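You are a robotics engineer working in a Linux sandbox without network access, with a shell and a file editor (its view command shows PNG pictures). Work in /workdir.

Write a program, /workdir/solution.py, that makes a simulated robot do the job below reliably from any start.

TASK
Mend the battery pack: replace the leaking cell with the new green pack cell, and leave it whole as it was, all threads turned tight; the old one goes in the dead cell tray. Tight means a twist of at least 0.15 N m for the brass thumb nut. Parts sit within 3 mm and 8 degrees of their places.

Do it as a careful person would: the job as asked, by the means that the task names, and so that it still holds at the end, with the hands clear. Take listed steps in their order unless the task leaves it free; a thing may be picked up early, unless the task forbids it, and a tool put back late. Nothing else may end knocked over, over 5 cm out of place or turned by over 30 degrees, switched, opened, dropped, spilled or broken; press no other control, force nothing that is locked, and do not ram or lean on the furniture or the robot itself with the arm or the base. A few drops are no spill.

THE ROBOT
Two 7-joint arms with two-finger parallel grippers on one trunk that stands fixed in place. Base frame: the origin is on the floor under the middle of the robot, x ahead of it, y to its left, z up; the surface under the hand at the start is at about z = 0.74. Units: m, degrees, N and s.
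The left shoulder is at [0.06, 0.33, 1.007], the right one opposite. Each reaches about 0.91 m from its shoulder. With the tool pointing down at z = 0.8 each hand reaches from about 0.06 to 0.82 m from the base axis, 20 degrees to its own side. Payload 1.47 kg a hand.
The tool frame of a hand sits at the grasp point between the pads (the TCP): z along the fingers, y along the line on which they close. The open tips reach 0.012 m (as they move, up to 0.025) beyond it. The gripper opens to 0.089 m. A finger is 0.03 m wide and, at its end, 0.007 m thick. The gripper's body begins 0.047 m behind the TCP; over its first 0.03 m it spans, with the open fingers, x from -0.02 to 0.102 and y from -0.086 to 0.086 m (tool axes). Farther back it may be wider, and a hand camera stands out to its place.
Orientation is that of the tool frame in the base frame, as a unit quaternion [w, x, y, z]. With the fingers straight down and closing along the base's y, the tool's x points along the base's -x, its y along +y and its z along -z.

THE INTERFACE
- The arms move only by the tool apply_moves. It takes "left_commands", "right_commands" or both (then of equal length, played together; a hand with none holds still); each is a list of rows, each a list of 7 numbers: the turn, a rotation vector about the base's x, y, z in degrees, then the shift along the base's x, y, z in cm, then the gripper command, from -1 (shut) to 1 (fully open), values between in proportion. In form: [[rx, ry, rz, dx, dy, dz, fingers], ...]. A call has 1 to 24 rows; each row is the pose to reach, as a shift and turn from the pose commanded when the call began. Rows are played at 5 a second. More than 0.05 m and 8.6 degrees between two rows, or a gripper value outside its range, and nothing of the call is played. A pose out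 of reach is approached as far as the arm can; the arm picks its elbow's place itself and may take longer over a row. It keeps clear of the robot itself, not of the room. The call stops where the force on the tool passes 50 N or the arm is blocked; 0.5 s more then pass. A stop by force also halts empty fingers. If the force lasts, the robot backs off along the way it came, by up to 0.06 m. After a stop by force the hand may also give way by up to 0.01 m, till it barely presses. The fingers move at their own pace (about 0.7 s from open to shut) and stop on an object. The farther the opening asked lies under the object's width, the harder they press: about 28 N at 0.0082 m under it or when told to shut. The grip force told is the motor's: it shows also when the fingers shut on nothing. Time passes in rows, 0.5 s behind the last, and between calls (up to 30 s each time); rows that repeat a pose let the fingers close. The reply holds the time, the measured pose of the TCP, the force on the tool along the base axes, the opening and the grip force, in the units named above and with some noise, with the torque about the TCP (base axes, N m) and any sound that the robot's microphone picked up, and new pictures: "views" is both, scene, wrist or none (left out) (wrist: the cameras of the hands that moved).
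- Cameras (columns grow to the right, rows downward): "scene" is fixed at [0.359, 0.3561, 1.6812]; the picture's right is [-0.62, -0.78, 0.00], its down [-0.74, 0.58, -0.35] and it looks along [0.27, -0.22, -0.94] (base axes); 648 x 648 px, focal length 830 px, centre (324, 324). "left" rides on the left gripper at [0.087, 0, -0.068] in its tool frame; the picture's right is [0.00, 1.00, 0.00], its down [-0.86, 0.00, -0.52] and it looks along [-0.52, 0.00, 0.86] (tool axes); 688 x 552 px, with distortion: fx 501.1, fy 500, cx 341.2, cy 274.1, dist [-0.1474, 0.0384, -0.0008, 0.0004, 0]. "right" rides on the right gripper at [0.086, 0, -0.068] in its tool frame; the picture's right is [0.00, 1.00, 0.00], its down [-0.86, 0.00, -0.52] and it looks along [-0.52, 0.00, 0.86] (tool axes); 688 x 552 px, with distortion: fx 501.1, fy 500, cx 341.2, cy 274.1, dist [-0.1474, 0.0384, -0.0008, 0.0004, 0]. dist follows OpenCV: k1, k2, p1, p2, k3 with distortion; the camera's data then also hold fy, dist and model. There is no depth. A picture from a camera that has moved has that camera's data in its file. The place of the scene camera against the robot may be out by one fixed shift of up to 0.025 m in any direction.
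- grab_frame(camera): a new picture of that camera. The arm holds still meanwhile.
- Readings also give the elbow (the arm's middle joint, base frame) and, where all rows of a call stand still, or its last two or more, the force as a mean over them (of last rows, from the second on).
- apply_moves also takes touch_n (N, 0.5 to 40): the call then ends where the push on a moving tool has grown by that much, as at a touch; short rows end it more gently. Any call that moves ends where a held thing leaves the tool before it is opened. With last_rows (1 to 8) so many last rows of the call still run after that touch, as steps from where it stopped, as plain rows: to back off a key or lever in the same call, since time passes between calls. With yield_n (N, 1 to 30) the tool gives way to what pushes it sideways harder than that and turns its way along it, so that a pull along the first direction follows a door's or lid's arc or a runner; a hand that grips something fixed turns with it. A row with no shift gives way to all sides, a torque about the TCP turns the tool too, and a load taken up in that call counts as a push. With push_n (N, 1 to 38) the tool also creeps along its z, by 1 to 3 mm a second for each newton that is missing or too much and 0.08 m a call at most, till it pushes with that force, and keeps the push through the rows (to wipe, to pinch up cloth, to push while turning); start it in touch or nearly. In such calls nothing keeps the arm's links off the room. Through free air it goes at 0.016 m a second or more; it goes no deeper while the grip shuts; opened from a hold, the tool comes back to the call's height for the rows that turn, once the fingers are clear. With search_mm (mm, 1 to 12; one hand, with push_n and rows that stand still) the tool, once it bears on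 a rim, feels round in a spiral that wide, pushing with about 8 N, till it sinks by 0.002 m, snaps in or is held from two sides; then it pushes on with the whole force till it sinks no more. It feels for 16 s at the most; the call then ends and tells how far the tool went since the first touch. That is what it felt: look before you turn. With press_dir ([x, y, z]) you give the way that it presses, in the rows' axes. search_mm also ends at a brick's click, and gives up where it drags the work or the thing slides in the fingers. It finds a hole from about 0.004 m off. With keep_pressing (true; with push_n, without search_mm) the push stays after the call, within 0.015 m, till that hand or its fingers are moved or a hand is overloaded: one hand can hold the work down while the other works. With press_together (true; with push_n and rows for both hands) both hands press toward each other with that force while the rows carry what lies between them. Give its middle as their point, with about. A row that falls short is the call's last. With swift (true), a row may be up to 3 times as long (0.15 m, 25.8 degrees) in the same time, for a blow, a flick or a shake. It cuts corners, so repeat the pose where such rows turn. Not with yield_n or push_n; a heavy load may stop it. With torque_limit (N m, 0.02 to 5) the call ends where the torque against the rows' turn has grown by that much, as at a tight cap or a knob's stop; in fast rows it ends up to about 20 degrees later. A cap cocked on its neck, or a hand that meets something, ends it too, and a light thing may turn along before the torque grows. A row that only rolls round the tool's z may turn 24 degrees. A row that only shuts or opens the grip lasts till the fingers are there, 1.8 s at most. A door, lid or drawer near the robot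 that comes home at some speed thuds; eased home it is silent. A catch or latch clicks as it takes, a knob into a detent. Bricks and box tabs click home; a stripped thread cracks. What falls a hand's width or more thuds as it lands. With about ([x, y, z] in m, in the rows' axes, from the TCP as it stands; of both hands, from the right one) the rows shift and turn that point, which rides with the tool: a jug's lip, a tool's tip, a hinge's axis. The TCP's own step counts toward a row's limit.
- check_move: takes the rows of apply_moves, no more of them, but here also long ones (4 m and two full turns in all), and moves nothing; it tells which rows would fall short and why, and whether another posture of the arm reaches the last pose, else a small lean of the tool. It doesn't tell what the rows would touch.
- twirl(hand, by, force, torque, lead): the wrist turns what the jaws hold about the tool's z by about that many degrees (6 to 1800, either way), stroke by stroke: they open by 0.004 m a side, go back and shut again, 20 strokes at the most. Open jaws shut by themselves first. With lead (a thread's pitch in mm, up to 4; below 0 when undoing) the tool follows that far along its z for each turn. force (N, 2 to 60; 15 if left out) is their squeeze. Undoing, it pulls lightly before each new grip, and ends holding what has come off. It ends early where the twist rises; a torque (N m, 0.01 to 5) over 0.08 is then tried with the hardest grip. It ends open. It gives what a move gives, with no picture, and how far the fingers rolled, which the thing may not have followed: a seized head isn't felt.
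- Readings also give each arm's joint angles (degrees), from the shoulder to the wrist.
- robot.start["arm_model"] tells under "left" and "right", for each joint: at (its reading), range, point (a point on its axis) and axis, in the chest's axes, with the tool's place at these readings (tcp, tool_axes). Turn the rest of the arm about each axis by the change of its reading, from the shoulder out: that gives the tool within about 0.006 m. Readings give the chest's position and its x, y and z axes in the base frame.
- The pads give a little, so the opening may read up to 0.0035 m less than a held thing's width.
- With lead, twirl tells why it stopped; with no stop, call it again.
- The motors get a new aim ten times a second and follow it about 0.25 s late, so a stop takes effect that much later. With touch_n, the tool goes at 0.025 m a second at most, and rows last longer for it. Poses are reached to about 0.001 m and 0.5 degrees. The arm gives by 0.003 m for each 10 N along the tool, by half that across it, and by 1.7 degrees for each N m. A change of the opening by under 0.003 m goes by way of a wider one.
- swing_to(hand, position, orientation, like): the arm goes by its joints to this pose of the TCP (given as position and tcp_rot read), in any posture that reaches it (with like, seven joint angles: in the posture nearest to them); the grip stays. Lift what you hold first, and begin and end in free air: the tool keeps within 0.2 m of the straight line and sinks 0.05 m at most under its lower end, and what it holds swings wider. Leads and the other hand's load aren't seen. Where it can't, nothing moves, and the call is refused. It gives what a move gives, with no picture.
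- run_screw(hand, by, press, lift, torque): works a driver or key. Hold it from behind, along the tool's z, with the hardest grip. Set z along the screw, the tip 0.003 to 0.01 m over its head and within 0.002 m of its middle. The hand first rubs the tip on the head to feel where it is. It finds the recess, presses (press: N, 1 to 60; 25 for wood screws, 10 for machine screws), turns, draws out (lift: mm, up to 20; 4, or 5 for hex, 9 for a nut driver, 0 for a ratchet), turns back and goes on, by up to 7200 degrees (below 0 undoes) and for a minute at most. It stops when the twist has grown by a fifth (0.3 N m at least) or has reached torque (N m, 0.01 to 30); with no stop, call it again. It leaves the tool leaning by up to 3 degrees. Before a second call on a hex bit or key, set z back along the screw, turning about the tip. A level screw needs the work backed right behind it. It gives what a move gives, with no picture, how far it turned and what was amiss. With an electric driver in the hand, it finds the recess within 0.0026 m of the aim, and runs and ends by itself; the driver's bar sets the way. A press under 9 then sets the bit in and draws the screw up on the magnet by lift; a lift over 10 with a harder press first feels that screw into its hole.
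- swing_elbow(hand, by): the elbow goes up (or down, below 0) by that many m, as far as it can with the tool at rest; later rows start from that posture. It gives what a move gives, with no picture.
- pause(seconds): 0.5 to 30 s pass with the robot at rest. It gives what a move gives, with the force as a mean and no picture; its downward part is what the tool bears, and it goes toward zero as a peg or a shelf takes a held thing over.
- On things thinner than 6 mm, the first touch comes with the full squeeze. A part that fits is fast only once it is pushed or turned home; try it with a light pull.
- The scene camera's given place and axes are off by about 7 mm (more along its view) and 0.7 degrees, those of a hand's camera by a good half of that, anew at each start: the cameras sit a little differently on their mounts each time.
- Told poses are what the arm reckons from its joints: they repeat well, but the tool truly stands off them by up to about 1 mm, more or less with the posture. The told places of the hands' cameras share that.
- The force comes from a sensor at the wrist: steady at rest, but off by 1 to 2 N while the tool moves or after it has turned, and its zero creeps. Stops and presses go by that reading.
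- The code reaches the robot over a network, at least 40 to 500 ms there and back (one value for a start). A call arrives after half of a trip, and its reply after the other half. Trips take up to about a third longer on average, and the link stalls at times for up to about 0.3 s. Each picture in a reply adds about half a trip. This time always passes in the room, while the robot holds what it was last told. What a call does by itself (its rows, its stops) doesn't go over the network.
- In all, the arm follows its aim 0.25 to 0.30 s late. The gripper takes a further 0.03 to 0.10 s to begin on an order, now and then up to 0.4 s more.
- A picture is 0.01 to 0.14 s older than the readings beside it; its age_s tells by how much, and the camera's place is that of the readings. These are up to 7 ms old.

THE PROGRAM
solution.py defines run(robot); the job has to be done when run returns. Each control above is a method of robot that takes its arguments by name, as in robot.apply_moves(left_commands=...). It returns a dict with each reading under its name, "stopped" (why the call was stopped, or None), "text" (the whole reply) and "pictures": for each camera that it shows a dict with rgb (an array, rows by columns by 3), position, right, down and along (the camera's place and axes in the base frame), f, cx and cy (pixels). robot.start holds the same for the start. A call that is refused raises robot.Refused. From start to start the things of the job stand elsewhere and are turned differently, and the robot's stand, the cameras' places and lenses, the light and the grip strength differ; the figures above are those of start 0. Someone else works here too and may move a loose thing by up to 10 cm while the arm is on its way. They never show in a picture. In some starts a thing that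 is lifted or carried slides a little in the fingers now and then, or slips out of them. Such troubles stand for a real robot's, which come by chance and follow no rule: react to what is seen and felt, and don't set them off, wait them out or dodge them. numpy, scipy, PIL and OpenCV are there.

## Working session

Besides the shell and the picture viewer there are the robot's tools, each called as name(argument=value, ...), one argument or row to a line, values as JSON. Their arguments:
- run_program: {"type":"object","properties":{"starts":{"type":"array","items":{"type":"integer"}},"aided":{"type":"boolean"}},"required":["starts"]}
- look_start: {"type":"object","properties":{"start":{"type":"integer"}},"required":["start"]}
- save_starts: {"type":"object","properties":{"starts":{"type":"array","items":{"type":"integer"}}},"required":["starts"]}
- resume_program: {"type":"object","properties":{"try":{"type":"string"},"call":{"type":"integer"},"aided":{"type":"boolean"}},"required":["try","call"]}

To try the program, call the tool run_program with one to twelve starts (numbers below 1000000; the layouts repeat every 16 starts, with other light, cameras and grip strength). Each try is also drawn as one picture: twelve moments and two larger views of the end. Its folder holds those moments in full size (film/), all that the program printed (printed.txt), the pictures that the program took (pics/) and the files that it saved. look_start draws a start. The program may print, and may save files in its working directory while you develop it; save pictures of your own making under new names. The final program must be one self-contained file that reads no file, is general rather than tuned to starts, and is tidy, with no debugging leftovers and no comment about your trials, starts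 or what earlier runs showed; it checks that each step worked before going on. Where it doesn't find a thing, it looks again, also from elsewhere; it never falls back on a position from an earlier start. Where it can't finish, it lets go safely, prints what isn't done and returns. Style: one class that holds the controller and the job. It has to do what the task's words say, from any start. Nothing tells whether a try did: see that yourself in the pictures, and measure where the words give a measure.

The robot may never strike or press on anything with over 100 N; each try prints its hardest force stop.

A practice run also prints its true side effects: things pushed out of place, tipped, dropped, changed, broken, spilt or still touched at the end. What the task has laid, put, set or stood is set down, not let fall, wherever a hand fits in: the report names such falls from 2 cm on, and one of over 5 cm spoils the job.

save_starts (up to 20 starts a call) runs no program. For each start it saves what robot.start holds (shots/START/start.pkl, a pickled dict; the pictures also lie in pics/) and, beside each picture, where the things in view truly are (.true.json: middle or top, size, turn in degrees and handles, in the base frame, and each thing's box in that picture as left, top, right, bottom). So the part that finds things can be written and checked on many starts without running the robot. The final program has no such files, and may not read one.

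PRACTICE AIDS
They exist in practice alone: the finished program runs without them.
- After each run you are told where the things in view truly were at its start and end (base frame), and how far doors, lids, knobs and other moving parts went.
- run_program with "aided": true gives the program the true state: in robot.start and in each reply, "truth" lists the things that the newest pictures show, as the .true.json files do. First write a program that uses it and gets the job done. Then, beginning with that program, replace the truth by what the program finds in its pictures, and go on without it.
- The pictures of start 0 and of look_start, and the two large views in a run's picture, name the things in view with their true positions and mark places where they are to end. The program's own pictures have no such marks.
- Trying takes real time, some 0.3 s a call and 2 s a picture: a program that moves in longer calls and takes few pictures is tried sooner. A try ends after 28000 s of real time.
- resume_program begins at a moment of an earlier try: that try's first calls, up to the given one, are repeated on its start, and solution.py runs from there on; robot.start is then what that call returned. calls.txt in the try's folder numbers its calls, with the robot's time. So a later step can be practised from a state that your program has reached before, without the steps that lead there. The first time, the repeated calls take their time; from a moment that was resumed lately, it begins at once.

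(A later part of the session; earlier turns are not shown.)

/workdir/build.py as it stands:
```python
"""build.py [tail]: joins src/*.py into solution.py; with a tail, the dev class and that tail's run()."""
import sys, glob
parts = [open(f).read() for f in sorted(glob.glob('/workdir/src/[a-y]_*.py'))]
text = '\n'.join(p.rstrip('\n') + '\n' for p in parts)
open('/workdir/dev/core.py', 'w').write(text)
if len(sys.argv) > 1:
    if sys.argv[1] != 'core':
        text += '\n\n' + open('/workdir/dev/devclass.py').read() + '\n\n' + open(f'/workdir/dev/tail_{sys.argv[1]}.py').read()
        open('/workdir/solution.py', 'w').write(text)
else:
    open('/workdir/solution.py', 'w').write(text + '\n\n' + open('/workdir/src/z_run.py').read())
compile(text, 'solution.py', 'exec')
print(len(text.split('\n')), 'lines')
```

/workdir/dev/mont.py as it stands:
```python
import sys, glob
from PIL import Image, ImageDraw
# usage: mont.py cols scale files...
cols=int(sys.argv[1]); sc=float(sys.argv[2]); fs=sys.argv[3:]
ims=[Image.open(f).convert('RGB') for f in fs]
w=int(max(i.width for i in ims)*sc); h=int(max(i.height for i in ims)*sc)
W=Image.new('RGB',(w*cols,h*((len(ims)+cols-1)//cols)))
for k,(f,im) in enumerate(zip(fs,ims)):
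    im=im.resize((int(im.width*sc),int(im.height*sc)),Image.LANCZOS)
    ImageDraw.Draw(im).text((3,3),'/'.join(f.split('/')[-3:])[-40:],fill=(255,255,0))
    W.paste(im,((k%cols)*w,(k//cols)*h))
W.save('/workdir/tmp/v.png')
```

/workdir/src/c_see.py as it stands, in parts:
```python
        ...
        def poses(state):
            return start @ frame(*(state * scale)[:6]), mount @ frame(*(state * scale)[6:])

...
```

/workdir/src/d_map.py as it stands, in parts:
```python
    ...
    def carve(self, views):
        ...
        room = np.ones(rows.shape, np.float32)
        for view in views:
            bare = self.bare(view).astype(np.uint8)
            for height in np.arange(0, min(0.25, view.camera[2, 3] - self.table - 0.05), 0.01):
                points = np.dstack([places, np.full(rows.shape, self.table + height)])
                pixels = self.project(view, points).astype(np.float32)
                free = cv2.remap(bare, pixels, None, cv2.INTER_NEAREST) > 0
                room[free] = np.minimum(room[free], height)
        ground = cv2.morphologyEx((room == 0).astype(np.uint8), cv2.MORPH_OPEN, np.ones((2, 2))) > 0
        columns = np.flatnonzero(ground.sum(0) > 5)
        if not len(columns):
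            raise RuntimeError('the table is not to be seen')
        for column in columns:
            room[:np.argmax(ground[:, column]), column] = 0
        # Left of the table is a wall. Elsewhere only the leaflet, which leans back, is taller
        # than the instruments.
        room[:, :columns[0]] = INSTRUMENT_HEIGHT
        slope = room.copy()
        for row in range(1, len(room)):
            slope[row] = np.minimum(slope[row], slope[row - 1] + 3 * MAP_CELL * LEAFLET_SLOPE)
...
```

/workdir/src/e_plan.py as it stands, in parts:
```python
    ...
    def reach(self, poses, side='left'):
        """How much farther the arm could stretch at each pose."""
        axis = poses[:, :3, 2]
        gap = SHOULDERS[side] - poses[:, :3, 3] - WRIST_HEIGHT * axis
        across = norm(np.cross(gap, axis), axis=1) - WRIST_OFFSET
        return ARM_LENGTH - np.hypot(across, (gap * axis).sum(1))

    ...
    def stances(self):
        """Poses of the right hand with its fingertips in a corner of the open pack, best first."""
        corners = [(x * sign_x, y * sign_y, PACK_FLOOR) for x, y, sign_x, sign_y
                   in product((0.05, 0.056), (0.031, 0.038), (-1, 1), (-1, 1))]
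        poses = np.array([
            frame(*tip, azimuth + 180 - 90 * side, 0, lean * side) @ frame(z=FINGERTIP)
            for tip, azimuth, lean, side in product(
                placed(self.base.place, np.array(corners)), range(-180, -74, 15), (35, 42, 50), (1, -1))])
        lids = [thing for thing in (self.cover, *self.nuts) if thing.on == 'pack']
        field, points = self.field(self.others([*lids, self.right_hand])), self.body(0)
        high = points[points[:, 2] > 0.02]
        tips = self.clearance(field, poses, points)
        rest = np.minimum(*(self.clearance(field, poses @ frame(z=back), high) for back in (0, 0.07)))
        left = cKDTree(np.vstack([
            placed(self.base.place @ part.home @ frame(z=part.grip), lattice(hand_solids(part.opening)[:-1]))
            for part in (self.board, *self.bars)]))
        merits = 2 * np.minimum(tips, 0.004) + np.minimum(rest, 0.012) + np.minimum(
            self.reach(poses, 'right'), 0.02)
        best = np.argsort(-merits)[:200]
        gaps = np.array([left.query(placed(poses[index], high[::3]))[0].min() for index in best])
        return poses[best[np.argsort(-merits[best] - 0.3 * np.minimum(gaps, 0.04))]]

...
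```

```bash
            self.look(self.tray)
            poses = np.array([
                self.tray.place @ frame(x, 0, TRAY_FLOOR + CELL_RADIUS + 0.033 * np.sin(np.radians(abs(pitch))), yaw, pitch, roll)
                @ frame(z=-CELL_RADIUS) @ inv(cell.place)
                for x, yaw, pitch, roll in product((0, -0.01, 0.01), (0, 180), (0, -10, 10, -18, 18), (0, -8, 8))])
            field = self.field(self.others([cell, self.tray]))
            self.set_down(self.choose(poses, self.merit(field, poses, self.body(cell.opening))))
            if not self.in_tray(cell):
                cell.lost = True
                raise RuntimeError('the leaking cell is not in the tray')

    def in_tray(self, cell):
        self.fingers(0.06)
        self.travel(self.viewpoint(self.tray.place, 0.15))
        view = self.snap()
        self.look(self.tray, view)
        floor = placed(self.tray.place, TRAY['shape'][1][0])
        return self.share(view, floor, self.tinted(view, cell.colour)) > 0.05

    def put_on(self, part):
        """Fits a part into the pack; one that sits wrong from an earlier attempt comes off first."""
        self.take_off(part)
        self.let_up()
        if part is self.cover:
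            self.travel(self.viewpoint(self.base.place, 0.14))
            self.look(self.base)
        self.pick_up(part, fitting=True)
        if part.colour == 'brass':
            yaw = self.sweep(part)[1] + figures(part.place)[3] - figures(self.base.place)[3]
            part.home = frame(*part.home[:3, 3], yaw)
        self.seat(part)
        self.release('pack')
        if part.colour == 'brass':
            part.place = raised(part.home, self.gap(part))
            self.screw(part)
        else:
            part.place = part.home
            if abs(self.touch_top(part, part.force)) > 0.0015:
                raise RuntimeError(f'the {part.name} does not sit in its place')

    def finish_nut(self, nut):
        self.reach_for(nut)
        self.tighten(nut)

    def withdraw(self):
        self.let_up()
        self.move(raised(self.hand(), max(self.table + 0.2 - self.hand()[2, 3], 0)))

    def recover(self):
        """Frees the left hand and finds again whatever has gone missing."""
        if not self.held and self.opening['left'] == 0:
            self.fingers(self.reading['left_grip_width'] + 0.005)
        self.move(raised(self.hand(), max(self.table + 0.15 - self.hand()[2, 3], 0)), step=0.01)
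        if self.held:
            self.park()
        for thing in self.things:
            if thing.lost:
                self.search(thing)

    def steps(self):
        layers = [*self.nuts, self.cover, self.board, *self.bars]
        return [
            ('look the table over', self.survey),
            *[(f'take off the {part.name}', partial(self.take_off, part)) for part in layers],
            ('find the leaking cell', self.inspect_cells),
            ('put the leaking cell in the tray', partial(self.discard, self.old_cell)),
            *[(f'fit the {part.name}', partial(self.put_on, part))
              for part in (self.new_cell, *layers[::-1])],
            *[('tighten the thumb nut', partial(self.finish_nut, nut)) for nut in self.nuts[::-1]],
            ('draw the hands back', self.withdraw)]

    def persist(self, label, step):
        """Runs a step until it works, six times at the most; tells whether it did."""
        for self.attempt in range(6):
            try:
                if self.attempt:
                    self.recover()
                step()
                return True
            except (RuntimeError, self.robot.Refused) as trouble:
                print(f'Trying to {label}: {trouble}')
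        return False

    def mend(self):
        steps = self.steps()
        while steps and self.persist(*steps[0]):
            steps.pop(0)
        if steps:
            self.persist('let go', self.give_up)
            print('Not done:', ', '.join(label for label, _ in steps))
        else:
            print('The pack is mended.')

    def give_up(self):
        for thing in self.things:
            thing.lost = False
        self.recover()
        self.withdraw()
E
cat > src/z_run.py <<'E'
def run(robot):
    PackMender(robot).mend()
E
python - <<'E'
p='/workdir/dev/devclass.py'; s=open(p).read()
s=s.replace("""(f" j7={r['left_joint angles'][6]}" if side == 'left' else '')""","""' j' + ','.join(f'{a:.0f}' for a in r[side + '_joint angles'])""")
s=s.replace("'run', 'snap', 'fit')","'run', 'snap', 'fit', 'persist', 'mend', 'wrapped', '<module>', '_run_code', '_run_module_as_main')")
s+='''
    def persist(self, label, step):
        self.number = getattr(self, 'number', -1) + 1
        if self.number < self.first:
            return True
        if self.number > self.last:
            raise SystemExit
        self.say(f'== STEP {self.number} {label} call {self.calls} t={self.reading["time_s"]}')
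        open(f'state{self.number:02d}_{self.calls}.bin', 'wb').write(self.state())

        def wrapped():
            try:
                step()
            except RuntimeError as error:
                self.say('TROUBLE', error)
                raise
        return super().persist(label, wrapped)

    def recover(self):
        try:
            super().recover()
        except RuntimeError as error:
            self.say('TROUBLE in recover', error)
            raise

    def touch_top(self, part, force):
        height = super().touch_top(part, force)
        self.say(f'   top of {part.name}: {height * 1000:.2f} mm')
        return height

    def release(self, on):
        if on == 'pack':
            self.say(f'   gap of {self.held.name}: {self.gap(self.held) * 1000:.2f} mm')
        super().release(on)

    def share(self, *args):
        share = super().share(*args)
        self.say(f'   share {share:.2f}')
        return share

    def calibrate(self, near, far):
        super().calibrate(near, far)
        self.say('   mount', fmt(self.mount), 'table', self.table)

    def choose(self, poses, merits):
        pose = super().choose(poses, merits)
        self.say('   chose', fmt(pose), np.sort(merits)[::-1][:4].round(4))
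        return pose


def go(robot, last=99, resume=None):
    d = Dev(robot)
    d.first, d.last = 0, last
    if resume:
        vars(d).update(pickle.loads(zlib.decompress(open(resume, 'rb').read())))
        name = os.path.basename(resume)
        d.first, d.last, d.number, d.calls = int(name[5:7]), last, -1, int(name[8:-4])
    try:
        d.mend()
    except SystemExit:
        pass
    except Exception:
        d.say(traceback.format_exc()); print(traceback.format_exc())
    d.say('== END', d.reading['time_s'], 'cpu', time.process_time())
'''
open(p,'w').write(s)
E
cat > dev/tail_all.py <<'E'
def run(robot):
    go(robot)
E
cat > tmp/t3.py <<'E'
import sys; sys.path.insert(0,'/workdir/dev')
from off import *
import time
ims=[]
for s in map(int,sys.argv[1:]):
    f=glob.glob(f'/workdir/runs/021_start{s}')[-1]
    m=mender(s); n=len(glob.glob(f+'/v/*.png')); views=[load(f,k) for k in range(1,7)]; near=[load(f,k) for k in range(7,n+1)]
    m.can_reach=lambda **k: True
    T={t['name']:t for v in views for t in v.truth if 'centre' in t}
    m.balance(views); m.base.on,m.base.place='table',frame(z=-1); m.carve(views)
    print(s, m.find(m.base,views,0.4), end=' ')
    m.calibrate(near or views,views); m.carve(views+near)
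    for th,nm in ((m.base,'battery pack base'),(m.tray,'dead cell tray'),(m.new_cell,'green pack cell')):
        ok=th is m.base or m.find(th,views+near)
        if ok:
            g=figures(th.place); print(((g[:2]-T[nm]['centre'][:2])*1000).round(1),round((g[3]-T[nm]['yaw']+90)%180-90,1),end=' ')
        else: print(nm,'NOT FOUND')
    m.carve(views+near); print(fmt(m.mount))
    t0=time.time()
    st=m.stances(); t1=time.time()
    print('  stance',fmt(st[0]), (inv(m.base.place)@st[0]@frame(z=-FINGERTIP))[:2,3], 'sweeps',[m.sweep(n) for n in m.nuts])
    for part in (*m.nuts,m.cover,m.board,*m.bars):
        if part is m.board: m.right_hand=obstacle(hand_solids(0),st[0])
        part.on,part.place='hand',frame(z=-part.grip); m.held=part
        poses,merits=m.parking(part); k=np.argmax(merits); print(f'{merits[k]:.3f}',end=' ')
        part.on,part.place='table',poses[k]@part.place; m.held=None
    print('time',round(t1-t0,1),round(time.time()-t1,1))
    ims.append(mapimg(m,np.maximum(m.room,m.relief(m.others([]))),s))
sheet(ims,4,0.9)
E
python tmp/t3.py 0 1 2 3 4 5 6 7 8 9 10 11
```

```text
0 True [ 0.6 -0.1] 0.1 [0.8 0.6] -0.0 [ 1.  -1.3] -0.6 [0.0000 -0.0002 -0.0015 | -0.1 0.2 0.5]
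  stance [0.4735 0.1504 0.7619 | -45.0 -0.0 50.0] [ 0.05  -0.038] sweeps [(-315.0, -45.0), (-315.0, -45.0)]
0.034 0.033 0.033 0.029 0.022 0.019 time 0.5 5.7
1 True [ 0. -1.] 0.0 [ 0.2 -2. ] -0.2 [-0.7 -1.4] -0.9 [-0.0000 0.0060 0.0048 | -0.3 0.2 0.5]
  stance [0.4864 0.1608 0.7644 | 120.0 0.0 -42.0] [ 0.05  -0.031] sweeps [(-315.0, -45.0), (-315.0, -45.0)]
0.034 0.033 0.033 0.031 0.023 0.019 time 0.5 5.5
2 True [1.6 0.1] -0.2 [2.1 0.5] -0.1 [ 1.3 -0.9] 0.1 [-0.0003 0.0037 0.0044 | -0.4 -0.3 0.1]
  stance [0.4037 0.1894 0.7644 | 90.0 0.0 -42.0] [ 0.056 -0.031] sweeps [(-315.0, -45.0), (-315.0, -45.0)]
0.032 0.030 0.033 0.030 0.027 0.021 time 0.4 4.8
3 True [-0.3 -0.4] 0.5 [-0.9 -0.8] 0.0 [-0.9 -0.5] -0.2 [-0.0014 0.0007 -0.0030 | 0.3 -0.2 -0.1]
  stance [0.5899 0.0702 0.7619 | -45.0 -0.0 50.0] [-0.056 -0.031] sweeps [(-315.0, -45.0), (-195.0, -45.0)]
0.035 0.033 0.030 0.032 0.029 0.028 time 0.4 5.9
4 True [ 1.4 -1.4] -0.2 [ 1.4 -0.6] -0.1 [ 1.5 -1.5] -0.1 [0.0027 0.0024 -0.0032 | 0.4 -0.5 0.1]
  stance [0.3897 0.2563 0.7644 | -90.0 0.0 42.0] [ 0.056 -0.031] sweeps [(-315.0, -45.0), (-315.0, -45.0)]
0.032 0.028 0.033 0.029 0.029 0.028 time 0.7 6.7
5 True [ 0.3 -1.6] -0.1 [ 0.6 -0.4] -0.0 [ 4.5 -0.4] -3.6 [0.0042 0.0016 0.0039 | -0.1 -0.2 0.2]
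  stance [0.5108 0.0841 0.7644 | -60.0 0.0 42.0] [ 0.056 -0.031] sweeps [(-315.0, -45.0), (-315.0, -45.0)]
0.034 0.033 0.034 0.031 0.030 0.030 time 0.6 7.0
6 True [-0.5 -1.9] 0.3 dead cell tray NOT FOUND
[-0.3 -1.5] -0.6 [-0.0002 -0.0007 -0.0010 | -0.2 -0.2 0.1]
  stance [0.3716 0.1905 0.7644 | 105.0 0.0 -42.0] [ 0.056 -0.031] sweeps [(-315.0, -45.0), (-315.0, -45.0)]
0.035 0.032 0.027 0.036 0.035 0.028 time 0.5 6.4
7 True [-1.1  1.2] -0.1 [-2.   1.6] 0.1 [-1.9  0.5] -0.3 [0.0002 0.0002 -0.0024 | 0.4 0.2 -0.0]
  stance [0.4137 0.0867 0.7619 | -90.0 0.0 50.0] [ 0.056 -0.038] sweeps [(-315.0, -45.0), (-315.0, -45.0)]
0.035 0.035 0.034 0.034 0.032 0.029 time 0.4 6.5
8 True [ 2.4 -0.6] -0.4 [2.5 1.6] -0.0 [ 1.7 -0.3] -0.8 [0.0058 -0.0062 -0.0078 | 0.1 0.1 -0.2]
  stance [0.6176 0.1059 0.7619 | -60.0 0.0 50.0] [ 0.056 -0.031] sweeps [(-315.0, -45.0), (-210.0, -45.0)]
0.029 0.031 0.034 0.030 0.030 0.029 time 0.5 6.4
9 True [0.  1.9] 0.1 [-0.2  1.7] 0.1 [0.9 2.3] -0.1 [0.0005 -0.0016 0.0075 | -0.0 -0.2 -0.2]
  stance [0.5039 0.1329 0.7644 | -60.0 0.0 42.0] [ 0.056 -0.031] sweeps [(-315.0, -45.0), (-315.0, -45.0)]
0.034 0.030 0.034 0.030 0.027 0.014 time 0.3 4.9
10 True [ 0.2 -1.1] 0.3 [ 3.2 -1.8] -0.5 [-9.4 -3.9] 0.5 [0.0021 0.0005 0.0079 | -0.3 -0.4 -0.3]
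  stance [0.5594 0.1634 0.7619 | -75.0 0.0 50.0] [ 0.056 -0.038] sweeps [(-315.0, -45.0), (-315.0, -45.0)]
0.033 0.021 0.034 0.030 0.020 0.018 time 0.4 5.2
11 True [1.9 0.8] -0.1 [1.4 0.9] 0.0 [1.8 0.7] -0.0 [-0.0021 -0.0014 0.0009 | 0.3 -0.3 0.0]
  stance [0.4851 0.1428 0.7644 | -30.0 0.0 42.0] [-0.056 -0.031] sweeps [(-315.0, -45.0), (-315.0, -45.0)]
0.030 0.027 0.034 0.029 0.031 0.029 time 0.5 5.4
```

View /workdir/tmp/v.png

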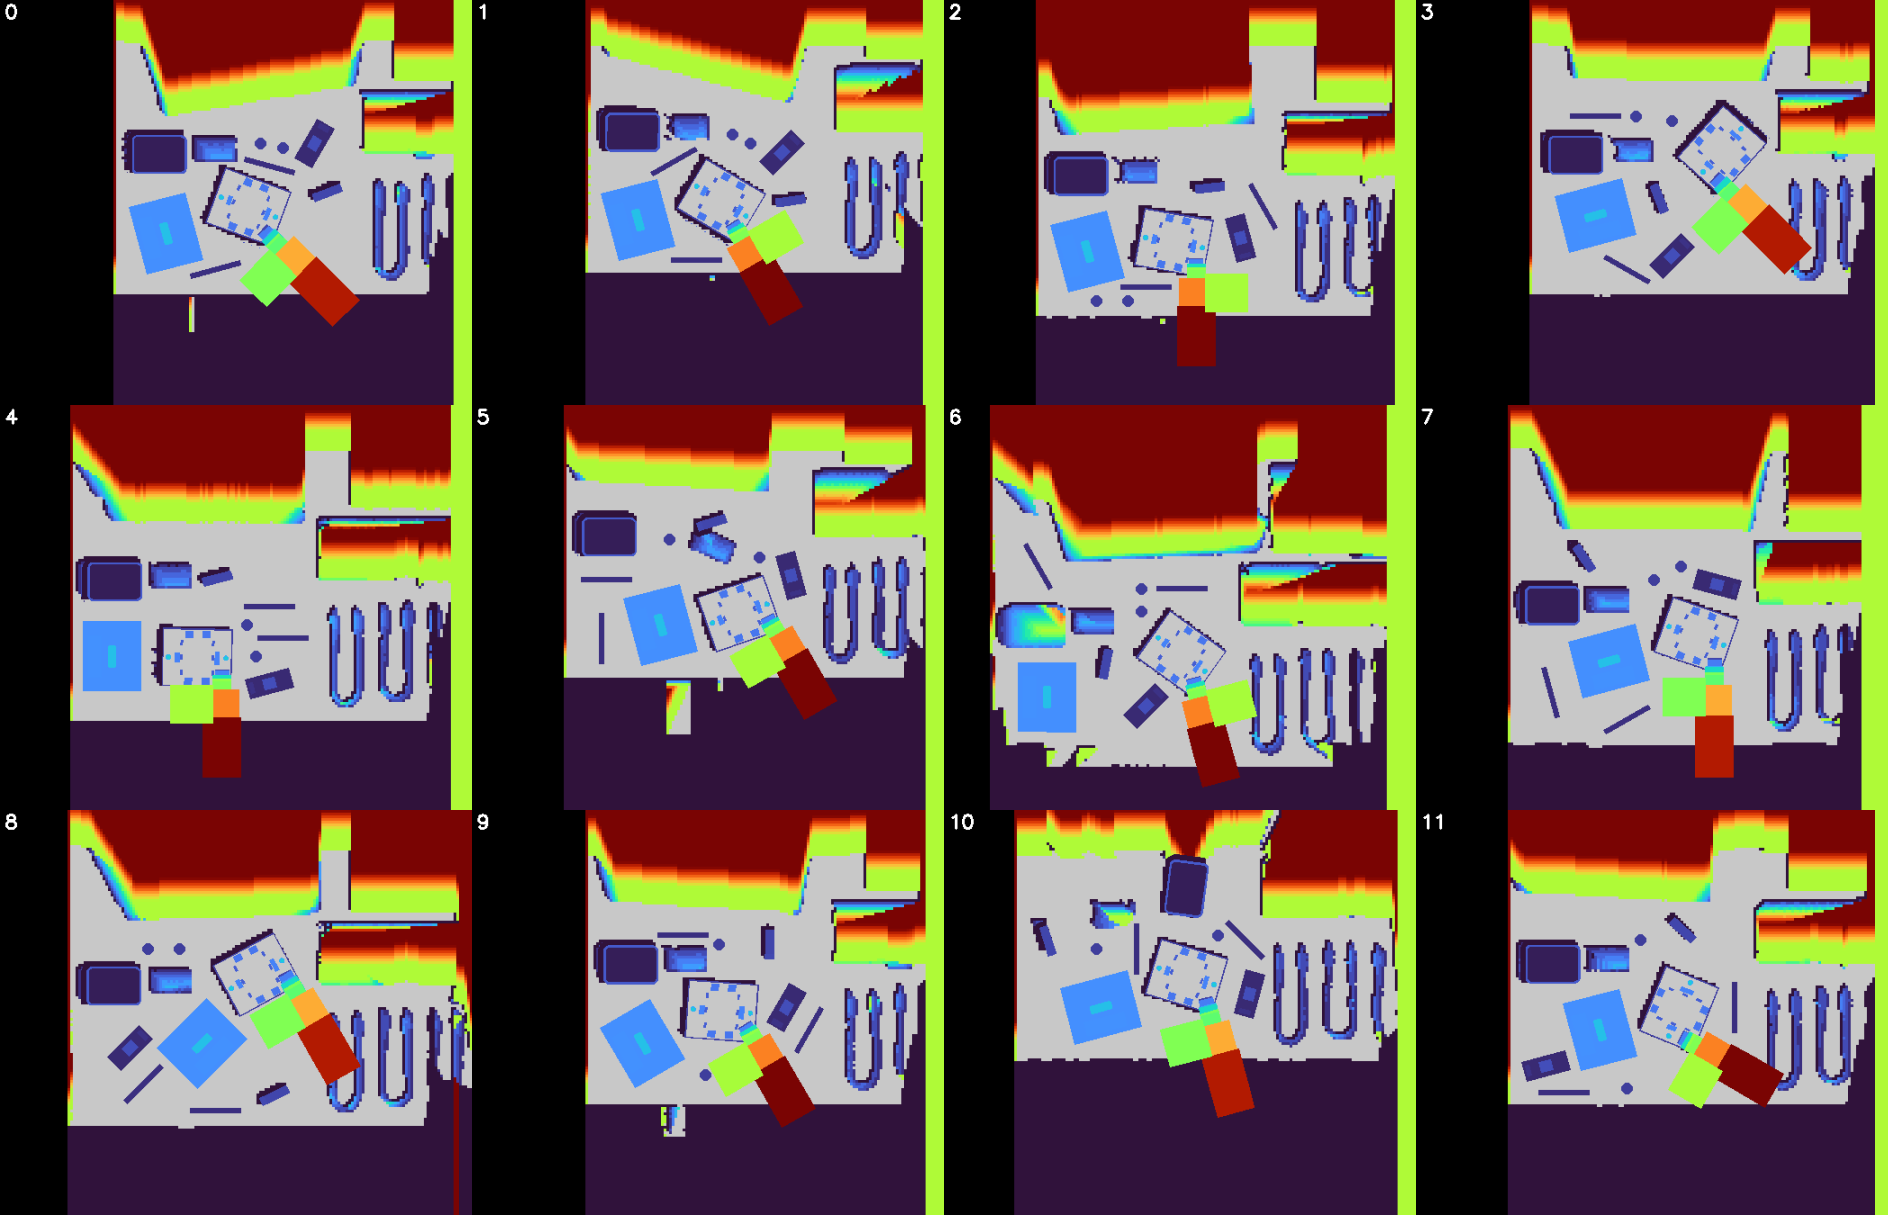

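```bash
cd /workdir; cat > dev/sub.py <<'E'
def sub(p, *pairs):
    p='/workdir/src/'+p if not p.startswith('/') else p
    s=open(p).read()
    for a,b in pairs:
        assert s.count(a)==1, (p,a,s.count(a))
        s=s.replace(a,b)
    open(p,'w').write(s)
E
python - <<'E'
import sys; sys.path.insert(0,'dev')
from sub import sub
sub('d_map.py',("""        ground = cv2.morphologyEx((room == 0).astype(np.uint8), cv2.MORPH_OPEN, np.ones((2, 2))) > 0
""","""        ground = cv2.morphologyEx((room == 0).astype(np.uint8), cv2.MORPH_OPEN, np.ones((2, 2)))
        labels = cv2.connectedComponents(ground)[1]
        ground = (ground > 0) & (labels == np.argmax(np.bincount(labels.ravel(), ground.ravel())))
"""))
sub('e_plan.py',("""        merits = 2 * np.minimum(tips, 0.004) + np.minimum(rest, 0.012) + np.minimum(
            self.reach(poses, 'right'), 0.02)
""","""        merits = (2 * np.minimum(tips, 0.004) + np.minimum(rest, 0.012)
                  + np.minimum(self.reach(poses, 'right'), 0.02) - 0.006 * poses[:, 1, 2])
"""))
E
python build.py all
```

```text
1336 lines
```

run_program(
  starts=[0,3],
  aided=true,
)

```text
start 0: the program ran to its end; ended at 618 s after 436 calls; force stops 0; side effects: pressed on wallx+ with the arm or base; picture: runs/022_start0/film.png
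truly, at the start (base frame, m): battery pack base middle [0.539, 0.198, 0.776], turned -110.0 degrees; battery pack cover middle [0.539, 0.198, 0.789], turned -110.0 degrees; green pack cell middle [0.57, 0.024, 0.749], turned -68.0 degrees; brass thumb nut middle [0.56, 0.258, 0.809], turned -110.0 degrees; brass thumb nut middle [0.517, 0.138, 0.809], turned -110.0 degrees; dead cell tray top [0.656, 0.395, 0.744], turned 90.0 degrees; battery box switch middle [0.686, -0.119, 0.827], turned to -12.0 degrees (shut -12.0, open 12.0); yellow rig plug middle [0.569, -0.094, 0.745], turned 90.0 degrees; yellow banana lead middle [0.458, -0.12, 0.742]; yellow rig plug middle [0.569, -0.146, 0.745], turned 90.0 degrees; battery box middle [0.716, -0.12, 0.782], turned -90.0 degrees; black rig plug middle [0.577, -0.204, 0.745], turned 90.0 degrees; black banana lead middle [0.466, -0.23, 0.742]; black rig plug middle [0.577, -0.256, 0.745], turned 90.0 degrees; ammeter middle [0.716, -0.252, 0.802], turned -90.0 degrees; spare cell holder middle [0.666, 0.27, 0.749], turned -90.0 degrees
truly, at the end (base frame, m): battery pack base middle [0.549, 0.208, 0.776], turned -109.0 degrees; battery pack cover middle [0.48, 0.383, 0.773], turned -150.0 degrees; green pack cell middle [0.518, 0.218, 0.761], turned -109.0 degrees; green pack cell middle [0.57, 0.024, 0.749], turned -68.0 degrees; green pack cell middle [0.58, 0.197, 0.761], turned -109.0 degrees; cell clamp bar middle [0.555, 0.226, 0.776], turned -109.0 degrees; cell clamp bar middle [0.543, 0.19, 0.776], turned -109.0 degrees; protection board middle [0.549, 0.208, 0.787], turned -109.0 degrees; brass thumb nut middle [0.398, 0.198, 0.747], turned 138.0 degrees; brass thumb nut middle [0.64, 0.153, 0.747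], turned -85.0 degrees; dead cell tray top [0.656, 0.395, 0.744], turned 90.0 degrees; spare cell holder middle [0.666, 0.27, 0.749], turned -90.0 degrees; dead cell tray middle [0.656, 0.395, 0.752], turned -90.0 degrees; battery pack leaflet middle [0.871, 0.185, 0.873], turned -81.0 degrees; yellow rig plug middle [0.569, -0.094, 0.745], turned 90.0 degrees; battery box switch middle [0.686, -0.119, 0.827], turned to -12.0 degrees (shut -12.0, open 12.0)
truly, parts that move: battery box switch turns from -12 (shut) to 12 (open) degrees: -12 at the start, -12 to -12 on the way, -12 at the end
Trying to take off the thumb nut: the left hand fell short of its goal
Trying to take off the thumb nut: the pack is not where it was
Trying to take off the board: the right hand fell short of its goal
Trying to take off the board: the board does not come off
Trying to take off the board: the board does not come off
Trying to take off the board: the board does not come off
Trying to take off the board: the pack is not where it was
Trying to take off the board: the board does not come off
Trying to let go: the right hand fell short of its goal
Not done: take off the board, take off the clamp bar, take off the clamp bar, find the leaking cell, put the leaking cell in the tray, fit the new cell, fit the clamp bar, fit the clamp bar, fit the board, fit the cover, fit the thumb nut, fit the thumb nut, tighten the thumb nut, tighten the thumb nut, draw the hands back

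start 3: the program ran to its end; ended at 367 s after 264 calls; force stops 0; side effects: none; picture: runs/022_start3/film.png
truly, at the start (base frame, m): battery pack base middle [0.666, 0.07, 0.776], turned -42.0 degrees; battery pack cover middle [0.666, 0.07, 0.789], turned -42.0 degrees; green pack cell middle [0.56, 0.21, 0.749], turned -159.0 degrees; brass thumb nut middle [0.618, 0.113, 0.809], turned -42.0 degrees; brass thumb nut middle [0.714, 0.028, 0.809], turned -42.0 degrees; dead cell tray top [0.656, 0.395, 0.744], turned 90.0 degrees; yellow banana lead middle [0.458, -0.12, 0.742]; yellow rig plug middle [0.569, -0.094, 0.745], turned 90.0 degrees; yellow rig plug middle [0.569, -0.146, 0.745], turned 90.0 degrees; black banana lead middle [0.466, -0.23, 0.742]; battery box switch middle [0.686, -0.119, 0.827], turned to -12.0 degrees (shut -12.0, open 12.0); black rig plug middle [0.577, -0.204, 0.745], turned 90.0 degrees; black rig plug middle [0.577, -0.256, 0.745], turned 90.0 degrees; battery box middle [0.716, -0.12, 0.782], turned -90.0 degrees; red rig plug middle [0.573, -0.315, 0.745], turned 90.0 degrees; ammeter middle [0.716, -0.252, 0.802], turned -90.0 degrees
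truly, at the end (base frame, m): battery pack base middle [0.658, 0.066, 0.776], turned -32.0 degrees; battery pack cover middle [0.658, 0.066, 0.789], turned -32.0 degrees; green pack cell middle [0.56, 0.21, 0.749], turned -159.0 degrees; brass thumb nut middle [0.732, 0.177, 0.747], turned -85.0 degrees; brass thumb nut middle [0.712, 0.032, 0.809], turned -32.0 degrees; dead cell tray top [0.656, 0.395, 0.744], turned 90.0 degrees; battery box switch middle [0.686, -0.119, 0.827], turned to -12.0 degrees (shut -12.0, open 12.0); battery box middle [0.716, -0.12, 0.782], turned -90.0 degrees; yellow rig plug middle [0.569, -0.094, 0.745], turned 90.0 degrees; battery pack leaflet middle [0.92, 0.184, 0.873], turned -91.0 degrees; yellow rig plug middle [0.569, -0.146, 0.745], turned 90.0 degrees; spare cell holder middle [0.666, 0.27, 0.749], turned -90.0 degrees; ammeter middle [0.716, -0.252, 0.802], turned -90.0 degrees; black rig plug middle [0.577, -0.204, 0.745], turned 90.0 degrees; yellow banana lead middle [0.458, -0.12, 0.742]; black rig plug middle [0.577, -0.256, 0.745], turned 90.0 degrees
truly, parts that move: battery box switch turns from -12 (shut) to 12 (open) degrees: -12 at the start, -12 to -12 on the way, -12 at the end
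Trying to take off the thumb nut: the left hand fell short of its goal
Trying to take off the thumb nut: the left hand fell short of its goal
Trying to take off the thumb nut: the left hand fell short of its goal
Trying to take off the thumb nut: the left hand fell short of its goal
Trying to take off the thumb nut: the left hand fell short of its goal
Trying to take off the thumb nut: the left hand fell short of its goal
Trying to let go: the left hand fell short of its goal
Not done: take off the thumb nut, take off the cover, take off the board, take off the clamp bar, take off the clamp bar, find the leaking cell, put the leaking cell in the tray, fit the new cell, fit the clamp bar, fit the clamp bar, fit the board, fit the cover, fit the thumb nut, fit the thumb nut, tighten the thumb nut, tighten the thumb nut, draw the hands back
```

```bash
cd /workdir; sed -n 1,75p runs/022_start0/log.txt | cut -c1-200 | grep -v 'fit .*v\[.\] '
```

```text
== STEP 0 look the table over call 0 t=0.0
1 t=3.6 move<survey<go [15] r[0.3297 -0.3604 1.0797 | 0.1 -0.0 0.1] F[-0.6, 0.4, -0.3] T0.0 w0.0888 j22,-44,-18,133,-12,89,-172
2 t=4.6 move<survey<go [2] l[0.3524 0.4013 1.1068 | -0.1 0.0 0.1] F[-0.3, -0.2, 0.1] T0.0 w0.0888 j-43,-36,19,124,11,91,153
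3 t=6.2 survey<go swing_to['left', [0.42, 0.33, 1.06], [-0.13052619222005157, 0.0, 0.9914448613738104, 0.0], [-60, -35, 40, 120, 20, 90, 150]] l[0.4203 0.3301 1.0597 | -0.2 15.1 -0.0] F[0.3, 0.4, -0.5
4 t=7.2 move<survey<go [2] l[0.4202 0.3299 1.0605 | 0.4 15.1 0.0] F[0.1, 0.3, -0.1] T0.01 w0.0888 j-78,-28,62,110,20,99,159
5 VIEW 1 survey<go
6 t=9.9 move<survey<go [10] l[0.4194 0.0800 1.0596 | -0.1 14.8 0.3] F[-0.1, 0.4, -0.3] T0.01 w0.0888 j-84,-55,71,92,51,119,173
7 VIEW 2 survey<go
8 t=13.2 move<survey<go [13] l[0.5305 0.1403 1.0709 | -90.2 20.1 -0.5] F[0.1, 0.6, 0.3] T-0.03 w0.0888 j-93,-46,90,82,26,97,90
9 VIEW 3 survey<go
10 t=15.7 move<survey<go [8] l[0.5293 0.3502 1.0596 | -89.8 35.0 0.2] F[0.5, 0.8, 0.4] T-0.02 w0.0888 j-91,-48,78,107,13,76,74
11 VIEW 4 survey<go
12 t=19.0 move<survey<go [13] l[0.6199 0.3300 1.0693 | 179.9 24.8 -0.0] F[-0.1, 0.6, 0.7] T-0.13 w0.0888 j-62,-6,60,112,7,46,-5
13 VIEW 5 survey<go
14 t=21.5 move<survey<go [7] l[0.7403 0.2196 1.0700 | -179.8 27.0 0.2] F[-0.2, 0.3, 0.7] T-0.11 w0.0888 j-26,31,51,79,-37,57,29
15 VIEW 6 survey<go
16 t=23.9 move<survey<go [8] l[0.6198 0.0802 1.0704 | -179.9 22.3 -0.1] F[-0.2, 0.4, 1.0] T-0.11 w0.0888 j-22,18,58,92,-32,61,44
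17 VIEW 7 survey<go
18 t=30.8 move<travel<survey<go [14] l[0.5733 0.1417 0.9764 | 127.7 9.4 -0.0] F[-0.5, 0.5, 0.7] T-0.08 w0.0888 j-48,26,76,106,-24,60,-16 cpu4.4 STOP stopped in row 9 (left hand): the arm was blocked (
19 t=32.6 move<travel<survey<go [7] l[0.5648 0.1426 0.9689 | 119.9 7.6 -1.2] F[-0.4, 1.0, 0.7] T-0.08 w0.0888 j-46,24,74,108,-23,60,-24 STOP stopped in row 3 (left hand): the arm was blocked (forearm 
20 t=35.3 move<travel<survey<go [8] l[0.5506 0.1584 0.9445 | 102.9 3.0 -1.4] F[-0.2, 1.1, 0.5] T-0.08 w0.0888 j-46,23,72,110,-24,61,-41 STOP stopped in row 6 (left hand): the arm was blocked (forearm 
21 t=37.7 move<travel<survey<go [5] l[0.5389 0.1757 0.9180 | 90.2 0.0 -0.8] F[-0.3, 0.5, 0.3] T-0.06 w0.0888 j-46,22,70,114,-25,60,-54 STOP stopped in row 5 (left hand): the arm was blocked (forearm o
22 t=38.7 move<travel<survey<go [2] l[0.5381 0.1854 0.9101 | 90.2 0.0 -0.2] F[-0.1, 0.3, 0.5] T-0.05 w0.0888 j-47,23,70,115,-25,59,-55
23 t=39.7 move<travel<survey<go [2] l[0.5385 0.1856 0.9102 | 89.9 -0.1 0.1] F[-0.2, 0.6, 0.5] T-0.06 w0.0888 j-46,23,69,114,-25,60,-55
24 VIEW 8 survey<go
25 t=43.9 move<travel<survey<go [15] l[0.5478 0.1970 0.9103 | -165.2 -0.1 0.1] F[-0.4, 0.5, 0.7] T-0.08 w0.0888 j-31,15,49,114,-13,57,40
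26 t=44.9 move<travel<survey<go [2] l[0.5484 0.1978 0.9092 | -164.8 -0.1 0.1] F[0.0, 0.9, 0.7] T-0.08 w0.0888 j-31,15,49,114,-14,57,40
27 VIEW 9 survey<go
28 t=48.7 move<travel<survey<go [13] l[0.5358 0.2041 0.9105 | -74.9 0.2 -0.1] F[-0.1, 0.5, 0.4] T-0.05 w0.0888 j-20,10,36,117,-7,56,125
29 t=49.7 move<travel<survey<go [2] l[0.5354 0.2042 0.9095 | -75.0 0.2 -0.1] F[-0.2, 0.4, 0.5] T-0.05 w0.0888 j-20,10,36,117,-7,56,125
30 VIEW 10 survey<go
   fit pack(table) v[8, 9, 10] [0.5398 0.1975 0.7400 | -110.2 0.0 0.0] sup 0.85 seen 0.98 d [-0.0029 0.0004 0.0000 | -0.1 0.0 0.0]
   fit pack(table) v[8, 9, 10, 1, 2, 3, 4, 5, 6, 7] [0.5398 0.1977 0.7400 | -110.0 0.0 0.0] sup 0.81 seen 0.79 d [-0.0001 -0.0001 0.0000 | 0.1 0.0 0.0]
   mount [0.0009 -0.0008 -0.0012 | -0.0 0.1 0.4] table 0.74
31 check every row is in reach
   chose [0.5398 0.1977 0.8295 | -110.0 0.0 0.0] [0.0149 0.0146]
32 t=53.2 move<travel<survey<go [6] l[0.5402 0.1976 0.8793 | -110.0 -0.1 0.1] F[-0.2, 0.0, 0.3] T-0.07 w0.0888 j-25,15,42,118,-13,51,94
33 t=54.2 move<travel<survey<go [2] l[0.5401 0.1975 0.8801 | -110.0 -0.1 0.1] F[0.0, 0.5, 0.6] T-0.07 w0.0888 j-25,15,42,118,-12,51,94
34 t=55.2 move<touch_top<touch_top<survey [2] l[0.5392 0.1971 0.8581 | -110.0 -0.1 0.1] F[-0.1, 0.4, 0.6] T-0.06 w0.0888 j-24,17,41,120,-15,48,96
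35 t=56.8 fingers<touch_top<touch_top<survey [2] l[0.5391 0.1973 0.8581 | -110.0 -0.1 0.1] F[-0.1, 0.3, 0.6] T-0.06 w0.0 j-24,17,41,120,-15,48,96
36 t=59.8 feel<touch_top<touch_top<survey [19, 2.5] l[0.5394 0.1974 0.8462 | -110.0 -0.1 0.1] F[-0.2, 0.4, 0.5] T-0.01 w0.0 j-23,18,40,120,-16,47,97 STOP stopped in row 12 (left hand):
37 t=61.0 move<touch_top<touch_top<survey [3] l[0.5399 0.1980 0.8659 | -110.4 0.1 -0.2] F[-0.3, 0.1, 0.1] T-0.01 w0.0 j-23,16,41,119,-14,50,95
   top of cover: 0.50 mm
   fit pack(table) v[8, 9, 10] [0.5398 0.1975 0.7405 | -110.1 0.0 0.0] sup 0.85 seen 0.98 d [0.0001 0.0001 0.0000 | -0.1 0.0 0.0]
   fit pack(table) v[8, 9, 10, 1, 2, 3, 4, 5, 6, 7] [0.5398 0.1977 0.7405 | -110.0 0.0 0.0] sup 0.81 seen 0.79 d [-0.0001 -0.0001 0.0000 | 0.1 0.0 0.0]
   mount [0.0009 -0.0003 -0.0016 | -0.0 0.1 0.4] table 0.7404999999999999
```

```bash
cd /workdir; grep -n -B7 -m1 TROUBLE runs/022_start0/log.txt | cut -c1-200; echo; grep -n -B9 -m1 TROUBLE runs/022_start3/log.txt | cut -c1-200; grep -E '^==|TROUBLE' runs/022_start0/log.txt
```

```text
112-49 VIEW 13 look<grip_nut<unscrew<remove
113-   fit pack(table) v[13] [0.5389 0.1968 0.7405 | -110.0 0.0 0.0] sup 0.64 seen 0.50 d [0.0003 -0.0007 0.0000 | 0.1 0.0 0.0]
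114-50 t=81.1 move<settle<grip_nut<unscrew [19] l[0.5615 0.2491 0.8381 | 138.9 0.6 -1.1] F[-0.1, 0.2, 0.3] T-0.01 w0.036 j-33,23,45,118,-23,46,-15 STOP stopped in row 8 (left hand): the arm was blocke
115-51 t=83.6 move<settle<grip_nut<unscrew [14] l[0.5636 0.2446 0.8437 | 104.3 0.1 -1.8] F[0.1, -0.1, -0.1] T0.01 w0.036 j-34,22,46,118,-23,47,-49 STOP stopped in row 6 (left hand): the arm was blocke
116-52 t=86.5 move<settle<grip_nut<unscrew [14] l[0.5641 0.2451 0.8439 | 76.2 -0.9 -1.4] F[0.1, 0.3, -0.1] T0.01 w0.036 j-33,22,46,118,-23,47,-78 STOP stopped in row 8 (left hand): the arm was blocked
117-53 t=89.6 move<settle<grip_nut<unscrew [10] l[0.5640 0.2490 0.8412 | 49.0 -1.1 -0.5] F[0.2, -0.2, 1.8] T0.03 w0.036 j-32,22,44,118,-22,47,-106 STOP stopped in row 9 (left hand): the arm was blocke
118-54 t=90.8 move<settle<grip_nut<unscrew [3] l[0.5598 0.2572 0.8345 | 45.1 -0.1 0.6] F[-6.0, 1.5, 9.9] T0.07 w0.0384 j-33,23,44,118,-22,48,-111
119:TROUBLE the left hand fell short of its goal

286-213 t=317.9 move<set_down<park<take_off [4] l[0.7315 0.1802 0.8095 | -90.2 -1.6 0.0] F[-0.1, -0.1, 0.1] T0.0 w0.0364 j-2,57,26,61,-22,66,112
287-== STEP 2 take off the thumb nut call 213 t=317.9
288-214 check every row is in reach
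289-   chose [0.7116 0.0314 0.8307 | -91.7 0.0 0.0] [-0.0126 -0.0127 -0.0127 -0.0127]
290-215 t=320.2 move<travel<reach_for<unscrew [7] l[0.7121 0.0425 0.8894 | -91.5 0.2 0.3] F[0.0, -0.5, -0.5] T0.0 w0.0364 j20,69,19,23,-18,89,116
291-216 t=321.0 move<travel<reach_for<unscrew [2] l[0.7104 0.0410 0.8898 | -91.5 0.2 0.1] F[0.1, 0.1, 0.1] T0.0 w0.0364 j20,69,19,23,-18,89,116
292-217 t=321.8 move<travel<reach_for<unscrew [2] l[0.7097 0.0397 0.8911 | -91.5 0.1 0.1] F[0.2, 0.2, 0.2] T-0.01 w0.0364 j20,68,19,24,-18,89,116
293-218 t=322.7 move<travel<reach_for<unscrew [2] l[0.7095 0.0380 0.8911 | -91.5 -0.2 0.1] F[0.1, -0.2, -0.5] T-0.01 w0.0364 j20,69,19,22,-18,90,116
294-219 t=323.6 move<travel<reach_for<unscrew [2] l[0.7092 0.0383 0.8914 | -91.5 -0.3 0.0] F[-0.2, 0.1, 0.1] T-0.01 w0.0364 j20,69,19,22,-18,90,116
295:TROUBLE the left hand fell short of its goal
== STEP 0 look the table over call 0 t=0.0
== STEP 1 take off the thumb nut call 37 t=61.0
TROUBLE the left hand fell short of its goal
TROUBLE the pack is not where it was
== STEP 2 take off the thumb nut call 170 t=253.8
== STEP 3 take off the cover call 281 t=416.3
== STEP 4 take off the board call 308 t=454.6
TROUBLE the right hand fell short of its goal
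TROUBLE the board does not come off
TROUBLE the board does not come off
TROUBLE the board does not come off
TROUBLE the pack is not where it was
TROUBLE the board does not come off
== STEP 5 let go call 419 t=586.5
TROUBLE the right hand fell short of its goal
== END 618.4 cpu 32.141809545
```

```bash
cd /workdir; grep -ho 'STOP.*blocked.*' runs/022_start*/log.txt | sed 's/row [0-9]*/row N/' | sort | uniq -c; grep -n '^47 \|^48 ' runs/022_start0/log.txt | cut -c1-330; awk '/STEP 4/,/STEP 5/' runs/022_start0/log.txt | grep -v 'VIEW' | sed -n 1,34p | cut -c1-175; grep -o 'blocked.*' runs/022_start0/log.txt | wc -l
```

```text
     11 STOP stopped in row N (left hand): the arm was blocked (forearm on something outside); the commanded pose is now the measured one
109:47 VIEW 12 look<reach_for<unscrew<remove
111:48 t=78.2 roll<grip_nut<unscrew<remove [10] l[0.5616 0.2526 0.8347 | -177.6 0.5 -0.1] F[0.1, 0.4, 0.4] T-0.01 w0.036 j-32,23,43,118,-21,46,26 STOP stopped in row 5 (left hand): the arm was blocked (forearm on something outside); the commanded pose is now the measured one
== STEP 4 take off the board call 308 t=454.6
309 t=457.2 move<travel<hold_down<remove [8] l[0.5625 0.2185 0.9411 | -149.9 -0.1 0.1] F[0.3, 0.0, 0.3] T-0.02 w0.0364 j7,10,6,109,-1,61,43
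310 t=458.2 move<travel<hold_down<remove [2] l[0.5631 0.2194 0.9397 | -149.7 -0.1 0.1] F[0.0, 0.3, 0.4] T0.0 w0.0364 j7,10,6,109,-1,61,43
   fit pack(table) v[46] [0.5456 0.2097 0.7405 | -109.1 0.0 0.0] sup 0.82 seen 0.97 d [-0.0004 -0.0003 0.0000 | -0.0 0.0 0.0]
312 check every row is in reach
   chose [0.5456 0.2097 0.8115 | -109.1 0.0 0.0] [ 0.0149 -0.003 ]
313 check right hand would fall short: row 2, 3, 4 (row 2: joint 7 at its end (1 is at the shoulder); short by 0.032 m and 10.0 degrees; another posture of the arm reaches the
314 check every row is in reach
   chose [0.5456 0.2097 0.8115 | -109.1 0.0 0.0] [ 0.0149 -0.0007]
315 check every row is in reach
316 t=463.4 move<hold_down<remove<take_off [20] r[0.3853 -0.0414 1.0052 | 96.7 -0.2 -36.2] F[-1.1, -0.2, 0.2] T-0.06 w0.0 j141,-75,-56,140,-90,104,-175
317 t=465.0 move<hold_down<remove<take_off [7] r[0.3853 -0.0402 1.0051 | 96.6 -0.2 -36.1] F[-0.8, -0.4, 0.1] T-0.04 w0.0 j141,-75,-56,140,-90,104,-175
318 t=465.8 move<hold_down<remove<take_off [10] r[0.3847 -0.0386 1.0026 | 97.0 -0.0 -36.1] F[-1.1, -0.2, 0.0] T-0.06 w0.0 j139,-71,-57,140,-89,100,-175
319 t=466.6 move<hold_down<remove<take_off [12] r[0.3851 -0.0384 1.0030 | 97.1 -0.1 -36.2] F[-0.9, -0.2, 0.1] T-0.06 w0.0 j139,-71,-57,140,-89,100,-175
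320 t=467.4 move<hold_down<remove<take_off [12] r[0.3851 -0.0384 1.0030 | 97.1 -0.1 -36.2] F[-1.0, 0.0, 0.1] T-0.07 w0.0 j139,-71,-57,140,-89,100,-175
TROUBLE the right hand fell short of its goal
321 t=468.4 move<recover<recover<go [2] l[0.5637 0.2202 0.9399 | -149.7 -0.1 0.1] F[0.2, 0.1, 0.4] T0.0 w0.0364 j7,10,6,109,-1,61,43
322 check every row is in reach
   chose [0.5456 0.2097 0.8115 | -109.1 0.0 0.0] [ 0.0149 -0.0007]
323 check every row is in reach
324 t=469.6 fingers<reach_for<remove<take_off [2] l[0.5633 0.2198 0.9399 | -150.3 0.1 0.0] F[0.2, 0.3, 0.2] T-0.01 w0.034 j7,10,6,109,-1,61,43
325 check every row is in reach
   chose [0.5456 0.2097 0.8115 | -109.1 0.0 0.0] [ 0.0149 -0.0007]
326 t=472.0 move<travel<reach_for<remove [7] l[0.5459 0.2093 0.8762 | -108.8 -0.1 -0.2] F[0.0, 0.2, 0.2] T0.03 w0.034 j11,12,3,118,-1,50,86
327 t=473.0 move<travel<reach_for<remove [2] l[0.5450 0.2102 0.8766 | -109.0 0.1 0.4] F[0.2, 0.3, 0.0] T0.02 w0.034 j11,12,3,119,-1,50,86
   fit pack(table) v[47] [0.5459 0.2094 0.7405 | -109.1 0.0 0.0] sup 0.79 seen 0.94 d [0.0001 0.0004 0.0000 | 0.0 0.0 0.0]
329 t=474.2 move<settle<reach_for<remove [2] l[0.5462 0.2095 0.8768 | -109.4 -0.1 -0.2] F[0.1, 0.5, 0.0] T0.01 w0.034 j11,12,3,118,-1,50,85
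330 t=475.2 move<settle<reach_for<remove [2] l[0.5461 0.2095 0.8768 | -109.0 -0.1 -0.2] F[0.1, 0.2, 0.0] T0.01 w0.034 j11,12,3,118,-1,50,86
331 t=478.8 move<creep<reach_for<remove [15, 2.5] l[0.5463 0.2094 0.8112 | -109.0 0.1 0.3] F[-0.1, 0.3, 0.2] T0.0 w0.034 j11,18,3,121,-2,40,86
   fit pack(table) v[48] [0.5460 0.2083 0.7405 | -109.0 0.0 0.0] sup 0.75 seen 0.70 d [0.0010 0.0004 0.0000 | 0.0 0.0 0.0]
333 t=480.0 move<settle<reach_for<remove [2] l[0.5458 0.2084 0.8112 | -109.0 0.3 -0.2] F[-0.3, 0.0, 0.0] T0.0 w0.034 j12,19,3,121,-2,41,87
334 t=481.2 fingers<grip<remove<take_off [2] l[0.5451 0.2085 0.8111 | -109.0 0.4 -0.3] F[-2.4, 0.5, 0.2] T-0.01 w0.022 j12,19,3,121,-2,41,87
335 t=482.2 load<lift_off<remove<take_off pause[0.5] l[0.5451 0.2085 0.8111 | -109.0 0.4 -0.3] F[-2.8, 0.7, 0.0] T-0.01 w0.022 j12,19,3,121,-2,41,87
336 t=486.2 feel<lift_off<remove<take_off [17, 20] l[0.5450 0.2085 0.8310 | -109.0 0.3 -0.2] F[0.1, -0.3, -4.1] T0.0 w0.022 j12,16,3,120,-2,44,86
11
```

```bash
cd /workdir; python dev/mont.py 3 0.75 runs/022_start0/film/$(ls runs/022_start0/film | sed -n 2p) runs/022_start0/film/$(ls runs/022_start0/film | sed -n 3p) runs/022_start0/film/$(ls runs/022_start0/film | sed -n 10p); ls runs/022_start0/film
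```

```text
00_0s.png
01_31s.png
02_66s.png
03_90s.png
04_114s.png
05_144s.png
06_206s.png
07_255s.png
08_319s.png
09_398s.png
10_549s.png
11_618s.png
```

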